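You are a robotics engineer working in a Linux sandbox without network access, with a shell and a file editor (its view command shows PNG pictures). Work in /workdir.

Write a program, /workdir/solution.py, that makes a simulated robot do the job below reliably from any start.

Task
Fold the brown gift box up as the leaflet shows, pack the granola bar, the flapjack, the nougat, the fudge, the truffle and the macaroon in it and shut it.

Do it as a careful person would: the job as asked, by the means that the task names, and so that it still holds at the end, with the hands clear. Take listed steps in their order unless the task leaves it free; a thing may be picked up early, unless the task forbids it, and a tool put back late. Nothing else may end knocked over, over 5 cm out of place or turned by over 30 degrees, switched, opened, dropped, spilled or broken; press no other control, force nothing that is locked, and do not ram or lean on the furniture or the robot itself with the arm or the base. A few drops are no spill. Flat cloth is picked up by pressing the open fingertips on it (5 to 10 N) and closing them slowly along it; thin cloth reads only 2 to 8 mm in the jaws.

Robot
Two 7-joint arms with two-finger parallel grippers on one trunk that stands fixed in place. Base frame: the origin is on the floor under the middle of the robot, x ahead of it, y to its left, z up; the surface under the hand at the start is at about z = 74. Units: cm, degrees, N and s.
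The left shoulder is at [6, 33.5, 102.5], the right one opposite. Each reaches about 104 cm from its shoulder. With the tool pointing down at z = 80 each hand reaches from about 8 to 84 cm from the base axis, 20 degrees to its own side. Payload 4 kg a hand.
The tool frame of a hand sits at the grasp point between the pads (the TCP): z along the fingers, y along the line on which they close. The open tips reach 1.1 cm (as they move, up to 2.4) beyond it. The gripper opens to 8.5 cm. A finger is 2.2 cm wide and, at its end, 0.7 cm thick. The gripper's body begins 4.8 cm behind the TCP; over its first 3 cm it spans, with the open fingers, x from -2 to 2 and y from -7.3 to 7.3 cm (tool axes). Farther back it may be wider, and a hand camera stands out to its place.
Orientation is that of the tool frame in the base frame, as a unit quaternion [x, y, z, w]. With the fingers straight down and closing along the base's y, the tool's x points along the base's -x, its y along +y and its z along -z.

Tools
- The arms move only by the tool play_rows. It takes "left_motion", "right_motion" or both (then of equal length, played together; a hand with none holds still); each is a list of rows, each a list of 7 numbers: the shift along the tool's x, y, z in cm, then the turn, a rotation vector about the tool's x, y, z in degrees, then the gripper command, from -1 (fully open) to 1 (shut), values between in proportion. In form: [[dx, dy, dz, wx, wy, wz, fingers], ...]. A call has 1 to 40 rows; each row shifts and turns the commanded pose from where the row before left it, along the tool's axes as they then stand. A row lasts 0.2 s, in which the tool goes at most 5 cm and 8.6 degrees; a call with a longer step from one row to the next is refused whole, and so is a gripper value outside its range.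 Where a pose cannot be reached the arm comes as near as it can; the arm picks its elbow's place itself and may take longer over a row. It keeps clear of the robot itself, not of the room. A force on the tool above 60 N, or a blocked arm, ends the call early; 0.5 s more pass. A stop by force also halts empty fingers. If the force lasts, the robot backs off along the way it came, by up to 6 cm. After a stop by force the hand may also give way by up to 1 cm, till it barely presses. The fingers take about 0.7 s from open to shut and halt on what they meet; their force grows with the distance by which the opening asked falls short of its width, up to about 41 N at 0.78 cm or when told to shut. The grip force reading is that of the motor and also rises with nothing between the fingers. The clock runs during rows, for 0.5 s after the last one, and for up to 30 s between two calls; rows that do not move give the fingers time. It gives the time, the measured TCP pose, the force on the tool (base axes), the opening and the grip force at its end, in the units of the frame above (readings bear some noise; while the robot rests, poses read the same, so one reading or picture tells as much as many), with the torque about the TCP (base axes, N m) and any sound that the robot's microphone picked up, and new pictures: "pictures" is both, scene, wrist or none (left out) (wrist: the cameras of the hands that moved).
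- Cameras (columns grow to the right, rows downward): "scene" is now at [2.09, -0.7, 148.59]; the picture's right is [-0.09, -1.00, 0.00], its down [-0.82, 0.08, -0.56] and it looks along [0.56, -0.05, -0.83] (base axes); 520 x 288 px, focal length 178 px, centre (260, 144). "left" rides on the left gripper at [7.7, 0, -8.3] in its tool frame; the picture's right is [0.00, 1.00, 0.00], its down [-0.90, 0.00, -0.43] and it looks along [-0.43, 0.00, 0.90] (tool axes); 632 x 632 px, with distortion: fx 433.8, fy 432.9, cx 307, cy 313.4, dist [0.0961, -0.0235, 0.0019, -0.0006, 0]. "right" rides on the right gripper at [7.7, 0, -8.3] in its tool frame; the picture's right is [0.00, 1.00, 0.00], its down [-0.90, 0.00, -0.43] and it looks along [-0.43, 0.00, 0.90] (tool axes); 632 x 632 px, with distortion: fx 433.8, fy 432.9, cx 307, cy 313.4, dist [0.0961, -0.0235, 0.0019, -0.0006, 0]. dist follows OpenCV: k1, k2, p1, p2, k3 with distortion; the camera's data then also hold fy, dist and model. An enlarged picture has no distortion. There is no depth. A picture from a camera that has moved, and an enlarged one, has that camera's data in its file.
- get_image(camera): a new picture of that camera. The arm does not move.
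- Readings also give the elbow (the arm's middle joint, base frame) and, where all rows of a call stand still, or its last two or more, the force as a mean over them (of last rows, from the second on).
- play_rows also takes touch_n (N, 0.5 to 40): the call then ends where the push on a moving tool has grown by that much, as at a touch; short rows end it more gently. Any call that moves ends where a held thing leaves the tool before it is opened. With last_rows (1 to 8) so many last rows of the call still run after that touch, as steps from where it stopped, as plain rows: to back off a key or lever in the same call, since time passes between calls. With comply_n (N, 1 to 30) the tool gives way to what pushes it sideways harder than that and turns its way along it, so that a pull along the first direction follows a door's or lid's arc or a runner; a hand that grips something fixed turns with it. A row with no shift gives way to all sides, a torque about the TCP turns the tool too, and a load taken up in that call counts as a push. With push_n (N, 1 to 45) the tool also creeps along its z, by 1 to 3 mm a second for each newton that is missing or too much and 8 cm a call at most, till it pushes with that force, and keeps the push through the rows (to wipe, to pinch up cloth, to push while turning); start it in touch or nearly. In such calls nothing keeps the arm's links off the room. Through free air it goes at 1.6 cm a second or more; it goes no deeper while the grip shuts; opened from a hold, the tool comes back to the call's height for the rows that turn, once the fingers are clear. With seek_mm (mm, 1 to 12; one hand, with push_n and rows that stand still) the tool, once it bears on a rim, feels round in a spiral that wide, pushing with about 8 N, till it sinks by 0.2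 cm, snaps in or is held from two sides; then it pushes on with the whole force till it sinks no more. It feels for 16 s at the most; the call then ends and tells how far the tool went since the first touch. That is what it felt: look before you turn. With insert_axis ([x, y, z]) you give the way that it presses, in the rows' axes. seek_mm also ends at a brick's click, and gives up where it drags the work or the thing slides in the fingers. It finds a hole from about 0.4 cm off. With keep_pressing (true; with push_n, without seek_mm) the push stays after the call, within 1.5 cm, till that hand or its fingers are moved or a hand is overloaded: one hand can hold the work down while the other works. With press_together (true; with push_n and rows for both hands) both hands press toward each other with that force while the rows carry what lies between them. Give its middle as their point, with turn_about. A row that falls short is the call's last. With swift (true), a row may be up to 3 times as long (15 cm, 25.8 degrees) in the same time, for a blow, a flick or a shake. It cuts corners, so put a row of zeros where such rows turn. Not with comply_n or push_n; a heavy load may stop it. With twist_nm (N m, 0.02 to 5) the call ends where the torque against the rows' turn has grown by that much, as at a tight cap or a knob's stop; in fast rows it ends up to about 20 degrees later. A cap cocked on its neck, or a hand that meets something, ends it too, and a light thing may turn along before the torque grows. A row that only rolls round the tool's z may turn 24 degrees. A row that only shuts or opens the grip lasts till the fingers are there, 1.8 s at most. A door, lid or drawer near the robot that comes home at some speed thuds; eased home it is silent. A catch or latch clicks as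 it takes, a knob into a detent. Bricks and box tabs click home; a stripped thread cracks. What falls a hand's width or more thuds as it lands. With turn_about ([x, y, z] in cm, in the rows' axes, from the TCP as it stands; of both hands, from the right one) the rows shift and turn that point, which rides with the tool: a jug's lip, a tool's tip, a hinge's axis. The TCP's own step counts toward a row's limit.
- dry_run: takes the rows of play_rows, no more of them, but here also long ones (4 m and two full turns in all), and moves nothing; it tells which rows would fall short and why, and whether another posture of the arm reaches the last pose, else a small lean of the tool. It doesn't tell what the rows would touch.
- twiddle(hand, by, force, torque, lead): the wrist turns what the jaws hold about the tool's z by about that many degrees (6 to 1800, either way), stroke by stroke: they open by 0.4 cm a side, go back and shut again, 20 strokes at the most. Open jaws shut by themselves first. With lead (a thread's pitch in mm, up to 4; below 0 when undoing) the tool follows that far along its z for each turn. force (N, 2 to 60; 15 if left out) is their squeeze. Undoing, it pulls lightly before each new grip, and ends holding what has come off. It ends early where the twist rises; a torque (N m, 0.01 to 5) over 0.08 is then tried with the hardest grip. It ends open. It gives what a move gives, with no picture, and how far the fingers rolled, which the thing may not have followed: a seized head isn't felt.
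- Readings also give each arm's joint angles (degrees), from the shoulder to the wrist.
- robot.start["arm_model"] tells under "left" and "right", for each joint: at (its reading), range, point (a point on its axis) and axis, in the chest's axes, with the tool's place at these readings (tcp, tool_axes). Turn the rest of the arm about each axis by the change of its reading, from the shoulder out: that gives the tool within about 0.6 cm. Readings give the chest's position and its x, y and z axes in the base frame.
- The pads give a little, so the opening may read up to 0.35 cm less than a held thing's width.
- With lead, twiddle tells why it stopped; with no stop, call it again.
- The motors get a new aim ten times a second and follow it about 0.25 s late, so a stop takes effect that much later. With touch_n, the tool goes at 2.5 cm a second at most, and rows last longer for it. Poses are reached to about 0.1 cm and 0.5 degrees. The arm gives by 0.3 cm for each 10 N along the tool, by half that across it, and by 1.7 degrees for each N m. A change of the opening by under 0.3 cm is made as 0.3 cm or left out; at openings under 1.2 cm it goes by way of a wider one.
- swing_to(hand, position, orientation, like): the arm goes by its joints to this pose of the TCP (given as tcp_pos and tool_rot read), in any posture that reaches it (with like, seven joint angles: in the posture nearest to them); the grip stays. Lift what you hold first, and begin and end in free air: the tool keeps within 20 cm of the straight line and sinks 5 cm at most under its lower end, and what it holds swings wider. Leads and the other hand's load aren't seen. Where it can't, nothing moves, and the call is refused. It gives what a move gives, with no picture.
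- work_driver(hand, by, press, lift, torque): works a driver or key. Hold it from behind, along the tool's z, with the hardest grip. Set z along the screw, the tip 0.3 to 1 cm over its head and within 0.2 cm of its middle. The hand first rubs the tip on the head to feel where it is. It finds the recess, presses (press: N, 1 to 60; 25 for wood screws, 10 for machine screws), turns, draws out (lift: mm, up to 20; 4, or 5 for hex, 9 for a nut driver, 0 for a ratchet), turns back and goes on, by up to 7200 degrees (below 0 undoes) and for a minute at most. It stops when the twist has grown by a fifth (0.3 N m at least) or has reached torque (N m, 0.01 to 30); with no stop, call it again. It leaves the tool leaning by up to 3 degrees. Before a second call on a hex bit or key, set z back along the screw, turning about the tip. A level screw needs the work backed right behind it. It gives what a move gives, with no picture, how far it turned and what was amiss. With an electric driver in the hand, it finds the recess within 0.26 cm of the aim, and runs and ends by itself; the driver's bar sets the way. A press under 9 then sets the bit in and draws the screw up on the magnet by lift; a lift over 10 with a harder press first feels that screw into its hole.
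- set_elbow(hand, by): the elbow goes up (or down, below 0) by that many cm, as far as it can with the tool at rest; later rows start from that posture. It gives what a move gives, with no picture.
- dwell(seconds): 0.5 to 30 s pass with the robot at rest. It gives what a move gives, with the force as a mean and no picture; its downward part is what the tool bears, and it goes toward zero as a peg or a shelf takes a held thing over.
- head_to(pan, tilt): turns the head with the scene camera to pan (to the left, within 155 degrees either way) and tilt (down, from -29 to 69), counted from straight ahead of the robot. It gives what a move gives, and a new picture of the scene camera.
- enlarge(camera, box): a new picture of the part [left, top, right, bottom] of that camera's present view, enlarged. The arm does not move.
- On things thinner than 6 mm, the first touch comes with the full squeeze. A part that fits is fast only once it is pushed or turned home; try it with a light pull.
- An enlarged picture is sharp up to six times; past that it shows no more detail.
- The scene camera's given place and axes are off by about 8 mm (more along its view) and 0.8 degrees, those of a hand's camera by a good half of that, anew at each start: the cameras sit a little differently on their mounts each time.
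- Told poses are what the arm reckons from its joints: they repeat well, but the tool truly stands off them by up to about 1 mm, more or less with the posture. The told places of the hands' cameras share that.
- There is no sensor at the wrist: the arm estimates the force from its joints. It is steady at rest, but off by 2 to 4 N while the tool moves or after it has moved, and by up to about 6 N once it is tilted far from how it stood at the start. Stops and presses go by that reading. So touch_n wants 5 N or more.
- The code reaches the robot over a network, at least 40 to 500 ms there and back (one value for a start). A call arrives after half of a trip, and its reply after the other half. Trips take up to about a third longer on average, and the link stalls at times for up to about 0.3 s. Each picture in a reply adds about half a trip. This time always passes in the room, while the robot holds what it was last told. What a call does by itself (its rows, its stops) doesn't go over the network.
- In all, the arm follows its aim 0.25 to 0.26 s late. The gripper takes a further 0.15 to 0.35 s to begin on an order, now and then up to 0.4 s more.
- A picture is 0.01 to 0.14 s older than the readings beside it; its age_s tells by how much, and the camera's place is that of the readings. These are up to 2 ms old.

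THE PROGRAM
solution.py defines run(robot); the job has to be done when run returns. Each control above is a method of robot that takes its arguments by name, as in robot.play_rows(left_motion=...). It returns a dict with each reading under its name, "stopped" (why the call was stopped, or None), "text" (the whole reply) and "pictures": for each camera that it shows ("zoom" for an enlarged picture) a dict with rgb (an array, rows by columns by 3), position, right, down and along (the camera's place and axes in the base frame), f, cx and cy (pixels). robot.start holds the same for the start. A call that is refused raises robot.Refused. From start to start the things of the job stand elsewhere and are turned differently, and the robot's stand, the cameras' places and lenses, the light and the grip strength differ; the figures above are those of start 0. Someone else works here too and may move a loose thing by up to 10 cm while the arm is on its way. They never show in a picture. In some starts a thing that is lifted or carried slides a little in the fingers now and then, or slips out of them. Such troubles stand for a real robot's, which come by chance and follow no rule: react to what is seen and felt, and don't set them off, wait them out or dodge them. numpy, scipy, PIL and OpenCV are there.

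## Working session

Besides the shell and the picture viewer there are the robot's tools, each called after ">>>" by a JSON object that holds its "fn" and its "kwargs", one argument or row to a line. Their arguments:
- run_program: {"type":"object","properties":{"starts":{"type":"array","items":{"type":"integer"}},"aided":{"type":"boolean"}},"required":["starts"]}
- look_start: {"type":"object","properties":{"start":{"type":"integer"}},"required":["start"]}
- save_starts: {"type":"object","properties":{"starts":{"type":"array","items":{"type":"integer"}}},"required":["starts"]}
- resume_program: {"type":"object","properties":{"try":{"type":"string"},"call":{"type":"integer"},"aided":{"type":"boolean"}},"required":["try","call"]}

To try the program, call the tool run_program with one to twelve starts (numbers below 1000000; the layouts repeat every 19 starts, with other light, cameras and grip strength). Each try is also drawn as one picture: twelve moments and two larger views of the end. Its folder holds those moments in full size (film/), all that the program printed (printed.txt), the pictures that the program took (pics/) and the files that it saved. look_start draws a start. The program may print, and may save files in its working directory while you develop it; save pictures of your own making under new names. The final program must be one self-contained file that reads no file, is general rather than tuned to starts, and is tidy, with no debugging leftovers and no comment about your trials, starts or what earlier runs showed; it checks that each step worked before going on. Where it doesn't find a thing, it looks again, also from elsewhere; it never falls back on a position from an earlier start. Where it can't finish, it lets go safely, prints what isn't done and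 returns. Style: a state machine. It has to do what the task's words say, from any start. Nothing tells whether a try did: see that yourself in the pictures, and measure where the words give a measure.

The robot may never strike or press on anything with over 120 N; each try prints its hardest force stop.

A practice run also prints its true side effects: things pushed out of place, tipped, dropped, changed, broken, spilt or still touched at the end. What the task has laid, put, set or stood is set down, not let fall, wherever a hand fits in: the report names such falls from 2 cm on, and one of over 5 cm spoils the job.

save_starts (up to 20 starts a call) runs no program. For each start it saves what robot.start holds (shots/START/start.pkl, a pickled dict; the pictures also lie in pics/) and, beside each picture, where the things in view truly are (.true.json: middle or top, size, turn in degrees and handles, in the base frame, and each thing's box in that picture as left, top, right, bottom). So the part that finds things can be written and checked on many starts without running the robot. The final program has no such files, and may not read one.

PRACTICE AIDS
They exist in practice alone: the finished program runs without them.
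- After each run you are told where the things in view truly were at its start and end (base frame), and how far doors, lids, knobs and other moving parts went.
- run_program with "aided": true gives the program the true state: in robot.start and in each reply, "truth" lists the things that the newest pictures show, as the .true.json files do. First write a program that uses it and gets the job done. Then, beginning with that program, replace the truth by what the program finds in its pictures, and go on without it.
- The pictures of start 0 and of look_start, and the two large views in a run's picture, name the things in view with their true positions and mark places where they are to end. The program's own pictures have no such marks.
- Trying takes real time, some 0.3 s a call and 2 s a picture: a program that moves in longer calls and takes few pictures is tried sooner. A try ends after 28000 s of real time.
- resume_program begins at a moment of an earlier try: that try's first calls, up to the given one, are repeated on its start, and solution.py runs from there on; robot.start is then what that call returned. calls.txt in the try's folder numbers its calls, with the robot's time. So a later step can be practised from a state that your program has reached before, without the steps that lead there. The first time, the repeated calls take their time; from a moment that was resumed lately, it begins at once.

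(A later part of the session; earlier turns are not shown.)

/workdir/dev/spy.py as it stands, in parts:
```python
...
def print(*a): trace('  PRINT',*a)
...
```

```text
truly, at the start (base frame, cm): brown gift box middle [45.6, -4.4, 74.1], turned 13.0 degrees; granola bar middle [62.2, 20.0, 74.8], turned -64.0 degrees; brown gift box inside top [45.5, -4.2, 74.3], turned 13.0 degrees; flapjack middle [66.6, 5.4, 74.9], turned 64.0 degrees; nougat middle [67.0, -13.9, 75.0], turned -178.0 degrees; fudge middle [70.9, -20.9, 75.0], turned -83.0 degrees; truffle middle [69.5, -6.0, 75.1], turned 135.0 degrees; macaroon middle [63.3, -19.9, 75.1], turned -180.0 degrees; brown gift box right lid wing middle [50.7, 18.3, 74.1], turned to 0.0 degrees (shut 90.0, open 0.0); brown gift box right back ear middle [54.0, 8.3, 74.1], turned to 0.0 degrees (shut 90.0, open 0.0); brown gift box lid middle [41.0, 15.7, 74.1], turned to 0.0 degrees (shut 90.0, open 0.0); brown gift box back wall middle [43.2, 5.9, 74.1], turned to -0.0 degrees (shut 90.0, open 0.0); brown gift box lid flap middle [38.8, 25.1, 74.1], turned to 0.0 degrees (shut 90.0, open 0.0); brown gift box right side middle [56.4, -1.9, 74.1], turned to 0.0 degrees (shut 90.0, open 0.0); brown gift box left lid wing middle [31.1, 13.8, 74.1], turned to 0.0 degrees (shut 90.0, open 0.0); brown gift box left front ear middle [37.2, -17.3, 74.1], turned to -0.0 degrees (shut 90.0, open 0.0)
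truly, at the end (base frame, cm): brown gift box middle [43.9, -9.5, 74.1], turned 1.0 degrees; granola bar middle [40.7, -9.8, 75.1], turned -89.0 degrees; brown gift box inside top [43.9, -9.3, 74.3], turned 1.0 degrees; flapjack middle [46.8, -5.3, 75.2], turned 1.0 degrees; nougat middle [47.6, -9.8, 75.3], turned 91.0 degrees; brown gift box wall top middle [44.1, -17.3, 79.0], turned to 79.3 degrees (shut 90.0, open 0.0); brown gift box front wall middle [44.1, -17.7, 76.6], turned to 89.5 degrees (shut 90.0, open 0.0); brown gift box inner wall middle [44.0, -16.9, 76.7], turned to 99.7 degrees (shut 90.0, open 0.0); brown gift box lid flap middle [44.0, -16.6, 76.6], turned to 88.0 degrees (shut 90.0, open 0.0); brown gift box right front ear middle [49.8, -17.2, 76.6], turned to 89.6 degrees (shut 90.0, open 0.0); brown gift box lid middle [43.9, -8.9, 78.8], turned to 92.1 degrees (shut 90.0, open 0.0); brown gift box right lid wing middle [52.0, -9.1, 76.9], turned to 93.0 degrees (shut 90.0, open 0.0); brown gift box right side middle [52.6, -9.3, 76.6], turned to 89.3 degrees (shut 90.0, open 0.0); brown gift box left lid wing middle [35.9, -9.3, 76.9], turned to 94.8 degrees (shut 90.0, open 0.0); brown gift box left side middle [35.3, -9.6, 76.6], turned to 89.3 degrees (shut 90.0, open 0.0); brown gift box back wall middle [43.8, -1.3, 76.6], turned to 89.2 degrees (shut 90.0, open 0.0)
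truly, parts that move: brown gift box right lid wing turns from 90 (shut) to 0 (open) degrees: 0 at the start, 0 to 157.7 on the way, 93 at the end; brown gift box right back ear turns from 90 (shut) to 0 (open) degrees: 0 at the start, -27.6 to 149.6 on the way, 89.5 at the end; brown gift box lid turns from 90 (shut) to 0 (open) degrees: 0 at the start, -0.7 to 92.1 on the way, 92.1 at the end; brown gift box back wall turns from 90 (shut) to 0 (open) degrees: -0 at the start, -0 to 90.5 on the way, 89.2 at the end; brown gift box lid flap turns from 90 (shut) to 0 (open) degrees: 0 at the start, 0 to 116.4 on the way, 88 at the end; brown gift box right side turns from 90 (shut) to 0 (open) degrees: 0 at the start, 0 to 146.1 on the way, 89.3 at the end; brown gift box left lid wing turns from 90 (shut) to 0 (open) degrees: 0 at the start, 0 to 160.5 on the way, 94.8 at the end; brown gift box left front ear turns from 90 (shut) to 0 (open) degrees: -0 at the start, -55.7 to 153.4 on the way, 89.6 at the end

start 69: the program ran to its end; ended at 813 s after 419 calls; force stops 0; side effects: none; picture: runs/056_start69/film.png
truly, at the start (base frame, cm): brown gift box middle [43.2, -8.3, 74.1], turned 155.0 degrees; granola bar middle [52.0, 19.6, 74.8], turned 159.0 degrees; brown gift box inside top [43.1, -8.5, 74.3], turned 155.0 degrees; flapjack middle [58.9, 11.9, 74.9], turned 46.0 degrees; nougat middle [69.4, -4.4, 75.0], turned -54.0 degrees; fudge middle [66.1, 12.3, 75.0], turned -3.0 degrees; truffle middle [67.5, -24.0, 75.1], turned -93.0 degrees; macaroon middle [63.3, -8.7, 75.1], turned 178.0 degrees; brown gift box left back ear middle [48.7, -22.5, 74.1], turned to 0.0 degrees (shut 90.0, open 0.0); brown gift box left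 lid wing middle [43.3, -31.5, 74.1], turned to 0.0 degrees (shut 90.0, open 0.0); brown gift box back wall middle [38.6, -17.9, 74.1], turned to -0.0 degrees (shut 90.0, open 0.0); brown gift box left side middle [53.2, -13.0, 74.1], turned to -0.0 degrees (shut 90.0, open 0.0); brown gift box lid middle [34.3, -27.0, 74.1], turned to -0.0 degrees (shut 90.0, open 0.0); brown gift box inner wall middle [50.0, 6.2, 74.1], turned to 0.0 degrees (shut 90.0, open 0.0); brown gift box lid flap middle [30.2, -35.6, 74.1], turned to 0.0 degrees (shut 90.0, open 0.0); brown gift box wall top middle [48.9, 3.7, 74.1], turned to -0.0 degrees (shut 90.0, open 0.0)
truly, at the end (base frame, cm): brown gift box middle [44.2, -1.1, 74.1], turned 180.0 degrees; granola bar middle [40.6, -0.9, 75.1], turned 89.0 degrees; brown gift box inside top [44.2, -1.3, 74.3], turned 180.0 degrees; flapjack middle [46.9, -5.4, 75.2], turned -1.0 degrees; nougat middle [47.6, -0.9, 75.3], turned -90.0 degrees; fudge middle [40.8, -5.6, 75.3], turned -91.0 degrees; truffle middle [41.1, 2.9, 75.4], turned -4.0 degrees; macaroon middle [47.0, 3.1, 75.4], turned -123.0 degrees; brown gift box back wall middle [44.2, -9.4, 76.6], turned to 87.4 degrees (shut 90.0, open 0.0); brown gift box left back ear middle [50.1, -9.0, 76.6], turned to 89.5 degrees (shut 90.0, open 0.0); brown gift box right back ear middle [38.2, -8.9, 76.6], turned to 89.5 degrees (shut 90.0, open 0.0); brown gift box lid middle [44.2, -1.8, 78.8], turned to 93.5 degrees (shut 90.0, open 0.0); brown gift box wall top middle [44.2, 6.7, 79.0], turned to 80.0 degrees (shut 90.0, open 0.0); brown gift box left lid wing middle [52.3, -1.6, 77.0], turned to 92.5 degrees (shut 90.0, open 0.0); brown gift box right lid wing middle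 [36.1, -1.5, 77.0], turned to 94.4 degrees (shut 90.0, open 0.0); brown gift box left side middle [52.9, -1.2, 76.6], turned to 89.4 degrees (shut 90.0, open 0.0)
truly, parts that move: brown gift box left back ear turns from 90 (shut) to 0 (open) degrees: 0 at the start, -27.9 to 149.6 on the way, 89.5 at the end; brown gift box left lid wing turns from 90 (shut) to 0 (open) degrees: 0 at the start, 0 to 157 on the way, 92.5 at the end; brown gift box back wall turns from 90 (shut) to 0 (open) degrees: -0 at the start, -0 to 90.5 on the way, 87.4 at the end; brown gift box left side turns from 90 (shut) to 0 (open) degrees: -0 at the start, -0 to 146.7 on the way, 89.4 at the end; brown gift box lid turns from 90 (shut) to 0 (open) degrees: -0 at the start, -0.7 to 93.5 on the way, 93.5 at the end; brown gift box inner wall turns from 90 (shut) to 0 (open) degrees: 0 at the start, 0 to 121.6 on the way, 99 at the end; brown gift box lid flap turns from 90 (shut) to 0 (open) degrees: 0 at the start, 0 to 116.6 on the way, 94.7 at the end; brown gift box wall top turns from 90 (shut) to 0 (open) degrees: -0 at the start, -0 to 80.4 on the way, 80 at the end

start 40: the program ran to its end; ended at 818 s after 444 calls; force stops 0; side effects: none; picture: runs/056_start40/film.png
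truly, at the start (base frame, cm): brown gift box middle [35.4, -0.5, 74.1], turned 10.0 degrees; granola bar middle [57.8, 30.8, 74.8], turned 80.0 degrees; brown gift box inside top [35.4, -0.3, 74.3], turned 10.0 degrees; flapjack middle [59.4, 8.2, 74.9], turned 75.0 degrees; nougat middle [67.3, 10.6, 75.0], turned -22.0 degrees; fudge middle [53.7, 15.1, 75.0], turned -148.0 degrees; truffle middle [60.4, -20.3, 75.1], turned 72.0 degrees; macaroon middle [62.7, -7.5, 75.1], turned 87.0 degrees; brown gift box right lid wing middle [41.7, 21.9, 74.1], turned to 0.0 degrees (shut 90.0, open 0.0); brown gift box right back ear middle [44.5, 11.8, 74.1], turned to 0.0 degrees (shut 90.0, open 0.0); brown gift box right front ear middle [48.2, -9.1, 74.1], turned to -0.0 degrees (shut 90.0, open 0.0); brown gift box wall top middle [37.8, -13.6, 74.1], turned to -0.0 degrees (shut 90.0, open 0.0); brown gift box inner wall middle [38.3, -16.3, 74.1], turned to 0.0 degrees (shut 90.0, open 0.0); brown gift box front wall middle [37.3, -10.9, 74.1], turned to -0.0 degrees (shut 90.0, open 0.0); brown gift box lid middle [31.8, 19.8, 74.1], turned to -0.0 degrees (shut 90.0, open 0.0); brown gift box right side middle [46.3, 1.4, 74.1], turned to 0.0 degrees (shut 90.0, open 0.0)
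truly, at the end (base frame, cm): brown gift box middle [38.0, -14.2, 74.1], turned 0.0 degrees; granola bar middle [34.8, -14.2, 75.1], turned 91.0 degrees; brown gift box inside top [38.0, -14.0, 74.3], turned 0.0 degrees; flapjack middle [40.9, -10.0, 75.2], turned 0.0 degrees; nougat middle [41.5, -14.4, 75.3], turned -90.0 degrees; fudge middle [35.1, -9.8, 75.3], turned 90.0 degrees; brown gift box wall top middle [37.9, -22.0, 79.0], turned to 80.6 degrees (shut 90.0, open 0.0); brown gift box right front ear middle [43.7, -22.0, 76.6], turned to 89.6 degrees (shut 90.0, open 0.0); brown gift box front wall middle [37.9, -22.4, 76.6], turned to 89.5 degrees (shut 90.0, open 0.0); brown gift box inner wall middle [37.9, -21.6, 76.7], turned to 98.5 degrees (shut 90.0, open 0.0); brown gift box lid flap middle [37.9, -21.2, 76.7], turned to 86.2 degrees (shut 90.0, open 0.0); brown gift box lid middle [38.0, -13.5, 78.8], turned to 93.5 degrees (shut 90.0, open 0.0); brown gift box right lid wing middle [46.1, -13.7, 77.0], turned to 92.9 degrees (shut 90.0, open 0.0); brown gift box right side middle [46.6, -14.2, 76.6], turned to 89.5 degrees (shut 90.0, open 0.0); brown gift box left lid wing middle [29.9, -13.7, 77.0], turned to 95.0 degrees (shut 90.0, open 0.0); brown gift box left side middle [29.3, -14.2, 76.6], turned to 89.6 degrees (shut 90.0, open 0.0)
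truly, parts that move: brown gift box right lid wing turns from 90 (shut) to 0 (open) degrees: 0 at the start, 0 to 157.9 on the way, 92.9 at the end; brown gift box right back ear turns from 90 (shut) to 0 (open) degrees: 0 at the start, -35.8 to 152.4 on the way, 89.4 at the end; brown gift box right front ear turns from 90 (shut) to 0 (open) degrees: -0 at the start, -35.8 to 151.2 on the way, 89.6 at the end; brown gift box wall top turns from 90 (shut) to 0 (open) degrees: -0 at the start, -0 to 80.7 on the way, 80.6 at the end; brown gift box inner wall turns from 90 (shut) to 0 (open) degrees: 0 at the start, 0 to 127 on the way, 98.5 at the end; brown gift box front wall turns from 90 (shut) to 0 (open) degrees: -0 at the start, -0 to 91.1 on the way, 89.5 at the end; brown gift box lid turns from 90 (shut) to 0 (open) degrees: -0 at the start, -1.2 to 93.5 on the way, 93.5 at the end; brown gift box right side turns from 90 (shut) to 0 (open) degrees: 0 at the start, 0 to 148.6 on the way, 89.5 at the end

start 59: the program ran to its end; ended at 807 s after 441 calls; force stops 0; side effects: none; picture: runs/056_start59/film.png
truly, at the start (base frame, cm): brown gift box middle [35.4, -0.5, 74.1], turned 10.0 degrees; granola bar middle [57.8, 30.8, 74.8], turned 80.0 degrees; brown gift box inside top [35.4, -0.3, 74.3], turned 10.0 degrees; flapjack middle [59.4, 8.2, 74.9], turned 75.0 degrees; nougat middle [67.3, 10.6, 75.0], turned -22.0 degrees; fudge middle [53.7, 15.1, 75.0], turned -148.0 degrees; truffle middle [60.4, -20.3, 75.1], turned 72.0 degrees; macaroon middle [62.7, -7.5, 75.1], turned 87.0 degrees; brown gift box right front ear middle [48.2, -9.1, 74.1], turned to -0.0 degrees (shut 90.0, open 0.0); brown gift box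 right lid wing middle [41.7, 21.9, 74.1], turned to 0.0 degrees (shut 90.0, open 0.0); brown gift box inner wall middle [38.3, -16.3, 74.1], turned to 0.0 degrees (shut 90.0, open 0.0); brown gift box wall top middle [37.8, -13.6, 74.1], turned to -0.0 degrees (shut 90.0, open 0.0); brown gift box right back ear middle [44.5, 11.8, 74.1], turned to 0.0 degrees (shut 90.0, open 0.0); brown gift box front wall middle [37.3, -10.9, 74.1], turned to -0.0 degrees (shut 90.0, open 0.0); brown gift box lid middle [31.8, 19.8, 74.1], turned to -0.0 degrees (shut 90.0, open 0.0); brown gift box lid flap middle [30.1, 29.3, 74.1], turned to 0.0 degrees (shut 90.0, open 0.0)
truly, at the end (base frame, cm): brown gift box middle [38.2, -14.1, 74.1], turned -1.0 degrees; granola bar middle [34.9, -14.3, 75.1], turned 89.0 degrees; brown gift box inside top [38.2, -13.9, 74.3], turned -1.0 degrees; flapjack middle [41.1, -10.1, 75.2], turned 0.0 degrees; nougat middle [41.8, -14.3, 75.3], turned -91.0 degrees; fudge middle [35.3, -9.7, 75.3], turned 179.0 degrees; brown gift box wall top middle [38.1, -21.9, 79.0], turned to 83.5 degrees (shut 90.0, open 0.0); brown gift box right front ear middle [43.9, -22.0, 76.6], turned to 89.6 degrees (shut 90.0, open 0.0); brown gift box front wall middle [38.1, -22.3, 76.6], turned to 89.4 degrees (shut 90.0, open 0.0); brown gift box inner wall middle [38.1, -21.6, 76.7], turned to 95.6 degrees (shut 90.0, open 0.0); brown gift box lid flap middle [38.1, -21.1, 76.7], turned to 86.7 degrees (shut 90.0, open 0.0); brown gift box lid middle [38.2, -13.4, 78.8], turned to 93.1 degrees (shut 90.0, open 0.0); brown gift box right lid wing middle [46.4, -13.8, 77.0], turned to 92.4 degrees (shut 90.0, open 0.0); brown gift box right side middle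 [46.9, -14.2, 76.6], turned to 89.3 degrees (shut 90.0, open 0.0); brown gift box left lid wing middle [30.1, -13.6, 77.0], turned to 92.7 degrees (shut 90.0, open 0.0); brown gift box left side middle [29.6, -14.0, 76.6], turned to 89.3 degrees (shut 90.0, open 0.0)
truly, parts that move: brown gift box right front ear turns from 90 (shut) to 0 (open) degrees: -0 at the start, -27.9 to 150.8 on the way, 89.6 at the end; brown gift box right lid wing turns from 90 (shut) to 0 (open) degrees: 0 at the start, 0 to 156.9 on the way, 92.4 at the end; brown gift box inner wall turns from 90 (shut) to 0 (open) degrees: 0 at the start, 0 to 121.2 on the way, 95.6 at the end; brown gift box wall top turns from 90 (shut) to 0 (open) degrees: -0 at the start, -0 to 83.6 on the way, 83.5 at the end; brown gift box right back ear turns from 90 (shut) to 0 (open) degrees: 0 at the start, -27.9 to 150.9 on the way, 89.4 at the end; brown gift box front wall turns from 90 (shut) to 0 (open) degrees: -0 at the start, -0 to 91.6 on the way, 89.4 at the end; brown gift box lid turns from 90 (shut) to 0 (open) degrees: -0 at the start, -2 to 93.1 on the way, 93.1 at the end; brown gift box lid flap turns from 90 (shut) to 0 (open) degrees: 0 at the start, 0 to 115.8 on the way, 86.7 at the end

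start 73: the program ran to its end; ended at 819 s after 449 calls; force stops 0; side effects: none; picture: runs/056_start73/film.png
truly, at the start (base frame, cm): brown gift box middle [43.3, 7.0, 74.1], turned 10.0 degrees; granola bar middle [63.4, 14.6, 74.8], turned -93.0 degrees; brown gift box inside top [43.3, 7.2, 74.3], turned 10.0 degrees; flapjack middle [49.2, -15.6, 74.9], turned 84.0 degrees; nougat middle [67.1, 26.0, 75.0], turned 164.0 degrees; fudge middle [62.3, -14.4, 75.0], turned -39.0 degrees; truffle middle [58.1, -31.6, 75.1], turned -55.0 degrees; macaroon middle [41.6, -21.3, 75.1], turned 52.0 degrees; brown gift box right back ear middle [52.3, 19.3, 74.1], turned to 0.0 degrees (shut 90.0, open 0.0); brown gift box right side middle [54.2, 9.0, 74.1], turned to 0.0 degrees (shut 90.0, open 0.0); brown gift box back wall middle [41.4, 17.5, 74.1], turned to -0.0 degrees (shut 90.0, open 0.0); brown gift box right lid wing middle [49.5, 29.4, 74.1], turned to 0.0 degrees (shut 90.0, open 0.0); brown gift box right front ear middle [56.1, -1.6, 74.1], turned to -0.0 degrees (shut 90.0, open 0.0); brown gift box lid middle [39.7, 27.3, 74.1], turned to 0.0 degrees (shut 90.0, open 0.0); brown gift box front wall middle [45.2, -3.4, 74.1], turned to -0.0 degrees (shut 90.0, open 0.0); brown gift box wall top middle [45.6, -6.1, 74.1], turned to -0.0 degrees (shut 90.0, open 0.0)
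truly, at the end (base frame, cm): brown gift box middle [44.9, 3.4, 74.1], turned 0.0 degrees; granola bar middle [41.6, 3.4, 75.1], turned -89.0 degrees; brown gift box inside top [44.9, 3.6, 74.3], turned 0.0 degrees; flapjack middle [47.7, 7.6, 75.2], turned -180.0 degrees; nougat middle [48.5, 3.3, 75.3], turned 91.0 degrees; fudge middle [41.8, 7.8, 75.3], turned 0.0 degrees; truffle middle [42.0, -1.0, 75.4], turned 35.0 degrees; macaroon middle [47.8, -0.9, 75.4], turned 82.0 degrees; brown gift box wall top middle [44.9, -4.4, 79.0], turned to 80.0 degrees (shut 90.0, open 0.0); brown gift box front wall middle [44.9, -4.7, 76.6], turned to 89.5 degrees (shut 90.0, open 0.0); brown gift box back wall middle [44.9, 11.7, 76.6], turned to 88.4 degrees (shut 90.0, open 0.0); brown gift box inner wall middle [44.9, -4.0, 76.7], turned to 99.0 degrees (shut 90.0, open 0.0); brown gift box lid flap middle [44.9, -3.6, 76.8], turned to 87.8 degrees (shut 90.0, open 0.0); brown gift box right back ear middle [50.9, 11.3, 76.6], turned to 89.5 degrees (shut 90.0, open 0.0); brown gift box left back ear middle [38.9, 11.3, 76.6], turned to 89.5 degrees (shut 90.0, open 0.0); brown gift box lid middle [44.9, 4.1, 78.9], turned to 92.1 degrees (shut 90.0, open 0.0)
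truly, parts that move: brown gift box right back ear turns from 90 (shut) to 0 (open) degrees: 0 at the start, -27.6 to 150.3 on the way, 89.5 at the end; brown gift box right side turns from 90 (shut) to 0 (open) degrees: 0 at the start, 0 to 146.1 on the way, 89.2 at the end; brown gift box back wall turns from 90 (shut) to 0 (open) degrees: -0 at the start, -0 to 90.5 on the way, 88.4 at the end; brown gift box right lid wing turns from 90 (shut) to 0 (open) degrees: 0 at the start, 0 to 157.1 on the way, 92.4 at the end; brown gift box right front ear turns from 90 (shut) to 0 (open) degrees: -0 at the start, -27.6 to 147.8 on the way, 89.6 at the end; brown gift box lid turns from 90 (shut) to 0 (open) degrees: 0 at the start, -1.7 to 92.1 on the way, 92.1 at the end; brown gift box front wall turns from 90 (shut) to 0 (open) degrees: -0 at the start, -0 to 92.1 on the way, 89.5 at the end; brown gift box wall top turns from 90 (shut) to 0 (open) degrees: -0 at the start, -0 to 80.3 on the way, 80 at the end

start 49: the program ran to its end; ended at 774 s after 417 calls; force stops 0; side effects: none; picture: runs/056_start49/film.png
truly, at the start (base frame, cm): brown gift box middle [37.5, -9.6, 74.1], turned -11.0 degrees; granola bar middle [65.8, 16.6, 74.8], turned 91.0 degrees; brown gift box inside top [37.5, -9.4, 74.3], turned -11.0 degrees; flapjack middle [64.1, 7.6, 74.9], turned -141.0 degrees; nougat middle [57.6, -5.0, 75.0], turned 98.0 degrees; fudge middle [66.5, -4.3, 75.0], turned -31.0 degrees; truffle middle [64.8, -19.8, 75.1], turned -29.0 degrees; macaroon middle [57.5, -15.5, 75.1], turned -169.0 degrees; brown gift box right lid wing middle [51.2, 9.1, 74.1], turned to 0.0 degrees (shut 90.0, open 0.0); brown gift box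 lid middle [41.3, 10.7, 74.1], turned to 0.0 degrees (shut 90.0, open 0.0); brown gift box lid flap middle [43.0, 20.1, 74.1], turned to 0.0 degrees (shut 90.0, open 0.0); brown gift box right back ear middle [50.3, -1.3, 74.1], turned to 0.0 degrees (shut 90.0, open 0.0); brown gift box right front ear middle [46.3, -22.2, 74.1], turned to -0.0 degrees (shut 90.0, open 0.0); brown gift box back wall middle [39.4, 0.8, 74.1], turned to -0.0 degrees (shut 90.0, open 0.0); brown gift box left lid wing middle [31.5, 12.8, 74.1], turned to 0.0 degrees (shut 90.0, open 0.0); brown gift box inner wall middle [34.5, -25.3, 74.1], turned to 0.0 degrees (shut 90.0, open 0.0)
truly, at the end (base frame, cm): brown gift box middle [40.2, -6.8, 74.1], turned 1.0 degrees; granola bar middle [36.8, -7.0, 75.1], turned 91.0 degrees; brown gift box inside top [40.2, -6.6, 74.3], turned 1.0 degrees; flapjack middle [42.8, -2.6, 75.2], turned -179.0 degrees; nougat middle [44.0, -7.0, 75.3], turned 91.0 degrees; brown gift box wall top middle [40.3, -14.6, 79.0], turned to 80.2 degrees (shut 90.0, open 0.0); brown gift box right front ear middle [46.0, -14.6, 76.6], turned to 89.6 degrees (shut 90.0, open 0.0); brown gift box front wall middle [40.3, -15.0, 76.6], turned to 89.5 degrees (shut 90.0, open 0.0); brown gift box inner wall middle [40.2, -14.2, 76.7], turned to 98.8 degrees (shut 90.0, open 0.0); brown gift box lid flap middle [40.2, -13.9, 76.6], turned to 89.1 degrees (shut 90.0, open 0.0); brown gift box lid middle [40.2, -6.3, 78.8], turned to 91.2 degrees (shut 90.0, open 0.0); brown gift box right lid wing middle [48.3, -6.5, 76.9], turned to 93.2 degrees (shut 90.0, open 0.0); brown gift box right side middle [48.9, -6.7, 76.6], turned to 89.3 degrees (shut 90.0, open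 0.0); brown gift box left lid wing middle [32.1, -6.6, 76.9], turned to 94.2 degrees (shut 90.0, open 0.0); brown gift box left side middle [31.5, -6.9, 76.6], turned to 89.3 degrees (shut 90.0, open 0.0); brown gift box right back ear middle [46.1, 1.1, 76.6], turned to 89.7 degrees (shut 90.0, open 0.0)
truly, parts that move: brown gift box right lid wing turns from 90 (shut) to 0 (open) degrees: 0 at the start, 0 to 158.3 on the way, 93.2 at the end; brown gift box lid turns from 90 (shut) to 0 (open) degrees: 0 at the start, -0.7 to 91.2 on the way, 91.2 at the end; brown gift box lid flap turns from 90 (shut) to 0 (open) degrees: 0 at the start, 0 to 117.9 on the way, 89.1 at the end; brown gift box right back ear turns from 90 (shut) to 0 (open) degrees: 0 at the start, -30.6 to 149.5 on the way, 89.7 at the end; brown gift box right front ear turns from 90 (shut) to 0 (open) degrees: -0 at the start, -30.7 to 149.5 on the way, 89.6 at the end; brown gift box back wall turns from 90 (shut) to 0 (open) degrees: -0 at the start, -0 to 90.5 on the way, 90.2 at the end; brown gift box left lid wing turns from 90 (shut) to 0 (open) degrees: 0 at the start, 0 to 159.8 on the way, 94.2 at the end; brown gift box inner wall turns from 90 (shut) to 0 (open) degrees: 0 at the start, 0 to 122.5 on the way, 98.8 at the end

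start 60: the program ran to its end; ended at 875 s after 406 calls; force stops 0; side effects: none; picture: runs/056_start60/film.png
truly, at the start (base frame, cm): brown gift box middle [40.7, 1.6, 74.1], turned 12.0 degrees; granola bar middle [67.7, 3.7, 74.8], turned -18.0 degrees; brown gift box inside top [40.6, 1.7, 74.3], turned 12.0 degrees; flapjack middle [60.5, -1.9, 74.9], turned 47.0 degrees; nougat middle [55.9, 21.2, 75.0], turned 107.0 degrees; fudge middle [59.7, 11.0, 75.0], turned -165.0 degrees; truffle middle [61.1, -9.6, 75.1], turned -59.0 degrees; macaroon middle [64.2, -16.8, 75.1], turned 28.0 degrees; brown gift box inner wall middle [44.1, -14.1, 74.1], turned to 0.0 degrees (shut 90.0, open 0.0); brown gift box right lid wing middle [46.0, 24.2, 74.1], turned to 0.0 degrees (shut 90.0, open 0.0); brown gift box wall top middle [43.5, -11.5, 74.1], turned to -0.0 degrees (shut 90.0, open 0.0); brown gift box right back ear middle [49.2, 14.2, 74.1], turned to 0.0 degrees (shut 90.0, open 0.0); brown gift box front wall middle [42.9, -8.8, 74.1], turned to -0.0 degrees (shut 90.0, open 0.0); brown gift box right front ear middle [53.8, -6.6, 74.1], turned to -0.0 degrees (shut 90.0, open 0.0); brown gift box lid middle [36.2, 21.7, 74.1], turned to 0.0 degrees (shut 90.0, open 0.0); brown gift box back wall middle [38.4, 11.9, 74.1], turned to -0.0 degrees (shut 90.0, open 0.0)
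truly, at the end (base frame, cm): brown gift box middle [39.0, -6.6, 74.1], turned -1.0 degrees; granola bar middle [35.8, -6.8, 75.1], turned -90.0 degrees; brown gift box inside top [39.0, -6.4, 74.3], turned -1.0 degrees; flapjack middle [42.0, -2.6, 75.2], turned 0.0 degrees; nougat middle [42.8, -6.9, 75.3], turned 90.0 degrees; fudge middle [36.3, -2.1, 75.3], turned 90.0 degrees; brown gift box wall top middle [38.9, -14.4, 79.0], turned to 83.9 degrees (shut 90.0, open 0.0); brown gift box right front ear middle [44.7, -14.5, 76.6], turned to 89.6 degrees (shut 90.0, open 0.0); brown gift box front wall middle [38.9, -14.8, 76.6], turned to 89.4 degrees (shut 90.0, open 0.0); brown gift box inner wall middle [39.0, -14.0, 76.7], turned to 95.2 degrees (shut 90.0, open 0.0); brown gift box lid flap middle [39.0, -13.7, 76.6], turned to 87.7 degrees (shut 90.0, open 0.0); brown gift box lid middle [39.0, -6.0, 78.8], turned to 92.4 degrees (shut 90.0, open 0.0); brown gift box right lid wing middle [47.1, -6.3, 76.9], turned to 93.6 degrees (shut 90.0, open 0.0); brown gift box right side middle [47.7, -6.7, 76.6], turned to 89.3 degrees (shut 90.0, open 0.0); brown gift box left lid wing middle [31.0, -6.2, 76.9], turned to 93.4 degrees (shut 90.0, open 0.0); brown gift box left side middle [30.4, -6.5, 76.6], turned to 89.4 degrees (shut 90.0, open 0.0)
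truly, parts that move: brown gift box inner wall turns from 90 (shut) to 0 (open) degrees: 0 at the start, 0 to 123.4 on the way, 95.2 at the end; brown gift box right lid wing turns from 90 (shut) to 0 (open) degrees: 0 at the start, 0 to 158.5 on the way, 93.6 at the end; brown gift box wall top turns from 90 (shut) to 0 (open) degrees: -0 at the start, -0 to 84 on the way, 83.9 at the end; brown gift box right back ear turns from 90 (shut) to 0 (open) degrees: 0 at the start, -28 to 151.8 on the way, 89.5 at the end; brown gift box front wall turns from 90 (shut) to 0 (open) degrees: -0 at the start, -0 to 91.3 on the way, 89.4 at the end; brown gift box right front ear turns from 90 (shut) to 0 (open) degrees: -0 at the start, -28 to 152.3 on the way, 89.6 at the end; brown gift box lid turns from 90 (shut) to 0 (open) degrees: 0 at the start, -0.8 to 92.4 on the way, 92.4 at the end; brown gift box back wall turns from 90 (shut) to 0 (open) degrees: -0 at the start, -0 to 90.5 on the way, 89 at the end

start 62: the program ran to its end; ended at 823 s after 433 calls; force stops 0; side effects: none; picture: runs/056_start62/film.png
truly, at the start (base frame, cm): brown gift box middle [39.6, -11.4, 74.1], turned -20.0 degrees; granola bar middle [63.2, 28.0, 74.8], turned -150.0 degrees; brown gift box inside top [39.7, -11.3, 74.3], turned -20.0 degrees; flapjack middle [60.2, 13.6, 74.9], turned 131.0 degrees; nougat middle [68.0, 19.4, 75.0], turned -164.0 degrees; fudge middle [67.0, 2.4, 75.0], turned 140.0 degrees; truffle middle [54.7, -22.8, 75.1], turned 6.0 degrees; macaroon middle [60.7, -11.3, 75.1], turned 177.0 degrees; brown gift box lid flap middle [49.7, 17.0, 74.1], turned to 0.0 degrees (shut 90.0, open 0.0); brown gift box lid middle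 [46.5, 8.0, 74.1], turned to 0.0 degrees (shut 90.0, open 0.0); brown gift box right lid wing middle [56.1, 4.9, 74.1], turned to 0.0 degrees (shut 90.0, open 0.0); brown gift box left lid wing middle [37.2, 11.7, 74.1], turned to 0.0 degrees (shut 90.0, open 0.0); brown gift box right front ear middle [46.4, -25.3, 74.1], turned to -0.0 degrees (shut 90.0, open 0.0); brown gift box right side middle [50.0, -15.1, 74.1], turned to 0.0 degrees (shut 90.0, open 0.0); brown gift box back wall middle [43.2, -1.5, 74.1], turned to -0.0 degrees (shut 90.0, open 0.0); brown gift box front wall middle [36.1, -21.4, 74.1], turned to -0.0 degrees (shut 90.0, open 0.0)
truly, at the end (base frame, cm): brown gift box middle [39.6, -6.4, 74.1], turned -1.0 degrees; granola bar middle [36.3, -6.7, 75.1], turned -90.0 degrees; brown gift box inside top [39.6, -6.3, 74.3], turned -1.0 degrees; flapjack middle [42.6, -2.5, 75.2], turned -1.0 degrees; nougat middle [43.3, -6.7, 75.3], turned -91.0 degrees; fudge middle [36.8, -2.1, 75.3], turned 90.0 degrees; brown gift box wall top middle [39.5, -14.3, 79.0], turned to 82.0 degrees (shut 90.0, open 0.0); brown gift box right front ear middle [45.3, -14.3, 76.6], turned to 89.6 degrees (shut 90.0, open 0.0); brown gift box front wall middle [39.5, -14.6, 76.6], turned to 89.5 degrees (shut 90.0, open 0.0); brown gift box inner wall middle [39.5, -13.9, 76.7], turned to 97.1 degrees (shut 90.0, open 0.0); brown gift box lid flap middle [39.5, -13.5, 76.7], turned to 88.2 degrees (shut 90.0, open 0.0); brown gift box lid middle [39.6, -5.9, 78.8], turned to 91.8 degrees (shut 90.0, open 0.0); brown gift box right lid wing middle [47.7, -6.2, 77.0], turned to 93.3 degrees (shut 90.0, open 0.0); brown gift box right side middle [48.3, -6.5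, 76.6], turned to 89.3 degrees (shut 90.0, open 0.0); brown gift box left lid wing middle [31.6, -6.0, 77.0], turned to 94.6 degrees (shut 90.0, open 0.0); brown gift box left side middle [30.9, -6.3, 76.6], turned to 89.3 degrees (shut 90.0, open 0.0)
truly, parts that move: brown gift box lid flap turns from 90 (shut) to 0 (open) degrees: 0 at the start, 0 to 116.2 on the way, 88.2 at the end; brown gift box lid turns from 90 (shut) to 0 (open) degrees: 0 at the start, -0.7 to 91.8 on the way, 91.8 at the end; brown gift box right lid wing turns from 90 (shut) to 0 (open) degrees: 0 at the start, 0 to 158.3 on the way, 93.3 at the end; brown gift box left lid wing turns from 90 (shut) to 0 (open) degrees: 0 at the start, 0 to 160.5 on the way, 94.6 at the end; brown gift box right front ear turns from 90 (shut) to 0 (open) degrees: -0 at the start, -31.4 to 150.9 on the way, 89.6 at the end; brown gift box right side turns from 90 (shut) to 0 (open) degrees: 0 at the start, 0 to 147.6 on the way, 89.3 at the end; brown gift box back wall turns from 90 (shut) to 0 (open) degrees: -0 at the start, -0 to 90.5 on the way, 89.1 at the end; brown gift box front wall turns from 90 (shut) to 0 (open) degrees: -0 at the start, -0 to 91.5 on the way, 89.5 at the end

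start 65: the program ran to its end; ended at 831 s after 412 calls; force stops 0; side effects: none; picture: runs/056_start65/film.png
truly, at the start (base frame, cm): brown gift box middle [42.7, -3.0, 74.1], turned 37.0 degrees; granola bar middle [64.6, 14.4, 74.8], turned -170.0 degrees; brown gift box inside top [42.6, -2.9, 74.3], turned 37.0 degrees; flapjack middle [65.5, 6.2, 74.9], turned 164.0 degrees; nougat middle [59.1, -31.6, 75.0], turned -38.0 degrees; fudge middle [72.5, -11.9, 75.0], turned 14.0 degrees; truffle middle [64.5, -24.0, 75.1], turned 159.0 degrees; macaroon middle [58.7, -21.0, 75.1], turned 91.0 degrees; brown gift box right back ear middle [45.1, 12.1, 74.1], turned to 0.0 degrees (shut 90.0, open 0.0); brown gift box right side middle [51.5, 3.7, 74.1], turned to 0.0 degrees (shut 90.0, open 0.0); brown gift box right lid wing middle [37.9, 19.7, 74.1], turned to 0.0 degrees (shut 90.0, open 0.0); brown gift box back wall middle [36.2, 5.4, 74.1], turned to -0.0 degrees (shut 90.0, open 0.0); brown gift box lid middle [30.1, 13.4, 74.1], turned to -0.0 degrees (shut 90.0, open 0.0); brown gift box left front ear middle [40.4, -18.3, 74.1], turned to -0.0 degrees (shut 90.0, open 0.0); brown gift box right front ear middle [58.0, -4.8, 74.1], turned to -0.0 degrees (shut 90.0, open 0.0); brown gift box inner wall middle [52.4, -15.7, 74.1], turned to -0.0 degrees (shut 90.0, open 0.0)
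truly, at the end (base frame, cm): brown gift box middle [44.3, -6.9, 74.1], turned 1.0 degrees; granola bar middle [41.0, -7.0, 75.1], turned -89.0 degrees; brown gift box inside top [44.3, -6.7, 74.3], turned 1.0 degrees; flapjack middle [47.3, -2.5, 75.2], turned -179.0 degrees; nougat middle [47.8, -6.9, 75.3], turned -89.0 degrees; brown gift box wall top middle [44.4, -14.7, 79.0], turned to 80.5 degrees (shut 90.0, open 0.0); brown gift box front wall middle [44.4, -15.1, 76.6], turned to 89.5 degrees (shut 90.0, open 0.0); brown gift box inner wall middle [44.4, -14.3, 76.7], turned to 98.5 degrees (shut 90.0, open 0.0); brown gift box lid flap middle [44.4, -13.9, 76.7], turned to 86.9 degrees (shut 90.0, open 0.0); brown gift box right front ear middle [50.1, -14.6, 76.6], turned to 89.6 degrees (shut 90.0, open 0.0); brown gift box lid middle [44.3, -6.2, 78.8], turned to 93.0 degrees (shut 90.0, open 0.0); brown gift box left lid wing middle [36.2, -6.6, 77.0], turned to 95.5 degrees (shut 90.0, open 0.0); brown gift box right side middle [52.9, -6.7, 76.6], turned to 89.3 degrees (shut 90.0, open 0.0); brown gift box left side middle [35.6, -7.0, 76.6], turned to 89.3 degrees (shut 90.0, open 0.0); brown gift box back wall middle [44.1, 1.4, 76.6], turned to 88.1 degrees (shut 90.0, open 0.0); brown gift box right back ear middle [50.1, 1.1, 76.6], turned to 89.4 degrees (shut 90.0, open 0.0)
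truly, parts that move: brown gift box right back ear turns from 90 (shut) to 0 (open) degrees: 0 at the start, -27.9 to 149.7 on the way, 89.4 at the end; brown gift box right side turns from 90 (shut) to 0 (open) degrees: 0 at the start, 0 to 146.4 on the way, 89.3 at the end; brown gift box right lid wing turns from 90 (shut) to 0 (open) degrees: 0 at the start, 0 to 158.1 on the way, 93.1 at the end; brown gift box back wall turns from 90 (shut) to 0 (open) degrees: -0 at the start, -0 to 90.5 on the way, 88.1 at the end; brown gift box lid turns from 90 (shut) to 0 (open) degrees: -0 at the start, -0.7 to 93 on the way, 93 at the end; brown gift box left front ear turns from 90 (shut) to 0 (open) degrees: -0 at the start, -54.6 to 152.9 on the way, 89.6 at the end; brown gift box right front ear turns from 90 (shut) to 0 (open) degrees: -0 at the start, -27.9 to 151 on the way, 89.6 at the end; brown gift box inner wall turns from 90 (shut) to 0 (open) degrees: -0 at the start, -0 to 122.8 on the way, 98.5 at the end
```

```bash
cd /workdir; dev/pa; python3 dev/prystat.py 056 | grep -e '^[a-z]' -e FAIL
```

```text
== 056_start40 @cameras:8 @near side:59 @back crease:166,174 @far wing:229
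  #364 TEXT 374 stopped in row 7 (left hand): the force on the tool changed by as much as was asked; the command
  #420 The box is folded, packed and shut.
  #420 END 444 817 ffe=90 fwg=93 f=86 fw=90 iw=98 l=94 nfe=90 wt=81
== 056_start42 @cameras:8,16
  #352 find_stray truffle -0.03 [9.2 6.8 0. ]
  #352 find_stray truffle 0.86 [ 3.8 -6.2 0. ]
  #395 The box is folded, packed and shut.
  #395 END 418 816 bw=90 fbe=90 f=90 fw=90 iw=99 nbe=90 nfe=90 wt=80
== 056_start44 @cameras:8
  #291 find_stray nougat 0.91 [ -2.4 -0.7 -48. ]
  #383 The box is folded, packed and shut.
  #383 END 406 826 bw=88 fbe=89 f=88 fw=90 iw=99 nbe=90 nfe=90 wt=80
== 056_start45 @cameras:8 @far side:40,48
  #407 The box is folded, packed and shut.
  #407 END 431 876 bw=89 fbe=90 ffe=90 f=89 fw=89 iw=96 nbe=90 wt=83
== 056_start49 @cameras:8 @far side:40 @near side:65
  #286 TEXT 297 stopped in row 4 (left hand): the force on the tool changed by as much as was asked; the command
  #339 TEXT 348 stopped in row 7 (right hand): the force on the tool changed by as much as was asked; the comman
  #392 The box is folded, packed and shut.
  #392 END 417 773 ffe=90 fwg=93 f=89 fw=90 iw=99 l=91 nfe=90 wt=80
== 056_start57 @cameras:8
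  #383 The box is folded, packed and shut.
  #383 END 407 807 ffe=90 fwg=93 f=88 fw=90 iw=100 l=92 nfe=90 wt=79
== 056_start59 @cameras:8 @back crease:157,166 nougat:312,326
  #312 nougat: it slipped out of the fingers
  #379 TEXT 388 stopped in row 15 (right hand): the force on the tool changed by as much as was asked; the comma
  #416 The box is folded, packed and shut.
  #416 END 441 806 ffe=90 fwg=92 f=87 fw=89 iw=96 l=93 nfe=90 wt=84
== 056_start60 @cameras:8
  #272 TEXT 281 stopped in row 4 (right hand): the force on the tool changed by as much as was asked; the comman
  #288 find_stray nougat 0.00 [ 12.4 -13.4 -48. ]
  #288 find_stray nougat 0.82 [ -0.3 9.7 -73.5]
  #327 TEXT 337 stopped in row 7 (left hand): the force on the tool changed by as much as was asked; the command
  #381 The box is folded, packed and shut.
  #381 END 406 872 ffe=90 fwg=94 f=88 fw=89 iw=95 l=92 nfe=90 wt=84
== 056_start62 @cameras:8,16 @near side:65
  #409 The box is folded, packed and shut.
  #409 END 433 822 ffe=90 fwg=93 f=88 fw=90 iw=97 l=92 nfe=90 wt=82
== 056_start65 @cameras:8,16
  #388 The box is folded, packed and shut.
  #388 END 412 830 ffe=90 fwg=93 f=87 fw=90 iw=98 l=93 nfe=90 wt=80
== 056_start69 @cameras:8,16
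  #395 The box is folded, packed and shut.
  #395 END 419 812 bw=87 fbe=90 fs=89 fwg=92 l=94 nbe=90 nwg=94 wt=80
== 056_start73 @cameras:8,18 @near wing:231,239
  #319 find_stray nougat 0.21 [ 5.1 -13.2 -12. ]
  #319 find_stray nougat 0.51 [ -6.2 13.4 -12. ]
  #426 The box is folded, packed and shut.
  #426 END 449 819 bw=88 fbe=90 ffe=90 f=88 fw=90 iw=99 nfe=90 wt=80
far side l
far side r
far wing l
far wing r
flap l
flap r
near side l
near side r
near wing l
near wing r
```

```bash
cd /workdir && cp -r sol tmp/sol_056 && dev/mk final && wc -l solution.py && python -c "import ast,sys; ast.parse(open('solution.py').read()); print('ok')" && grep -n -i -E "truth|spy|debug|open\(|pickle|imwrite|start [0-9]|trial|earlier|run [0-9]" solution.py; cat dev/mk
```

```text
1580 solution.py
ok
#!/usr/bin/env python3
# mk            -> sol + spy ; mk final -> sol only ; mk RUNDIR CALL STATE [extra.py] -> resumable ; mk extra.py
import sys,glob,pickle,py_compile,os
os.chdir('/workdir'); a=sys.argv[1:]
s=''.join(open(f).read() for f in sorted(glob.glob('sol/*.py')))
if a!=['final']:
    s+=open('dev/spy.py').read()
    if a and not a[0].endswith('.py'):
        s+='RESUME='+repr(pickle.dumps((pickle.load(open(f'runs/{a[0]}/snap.pkl','rb'))[int(a[1])],a[2])))+'\n'; a=a[3:]
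    for f in a: s+=open(f).read()
open('solution.py','w').write(s); py_compile.compile('solution.py',doraise=True)
```

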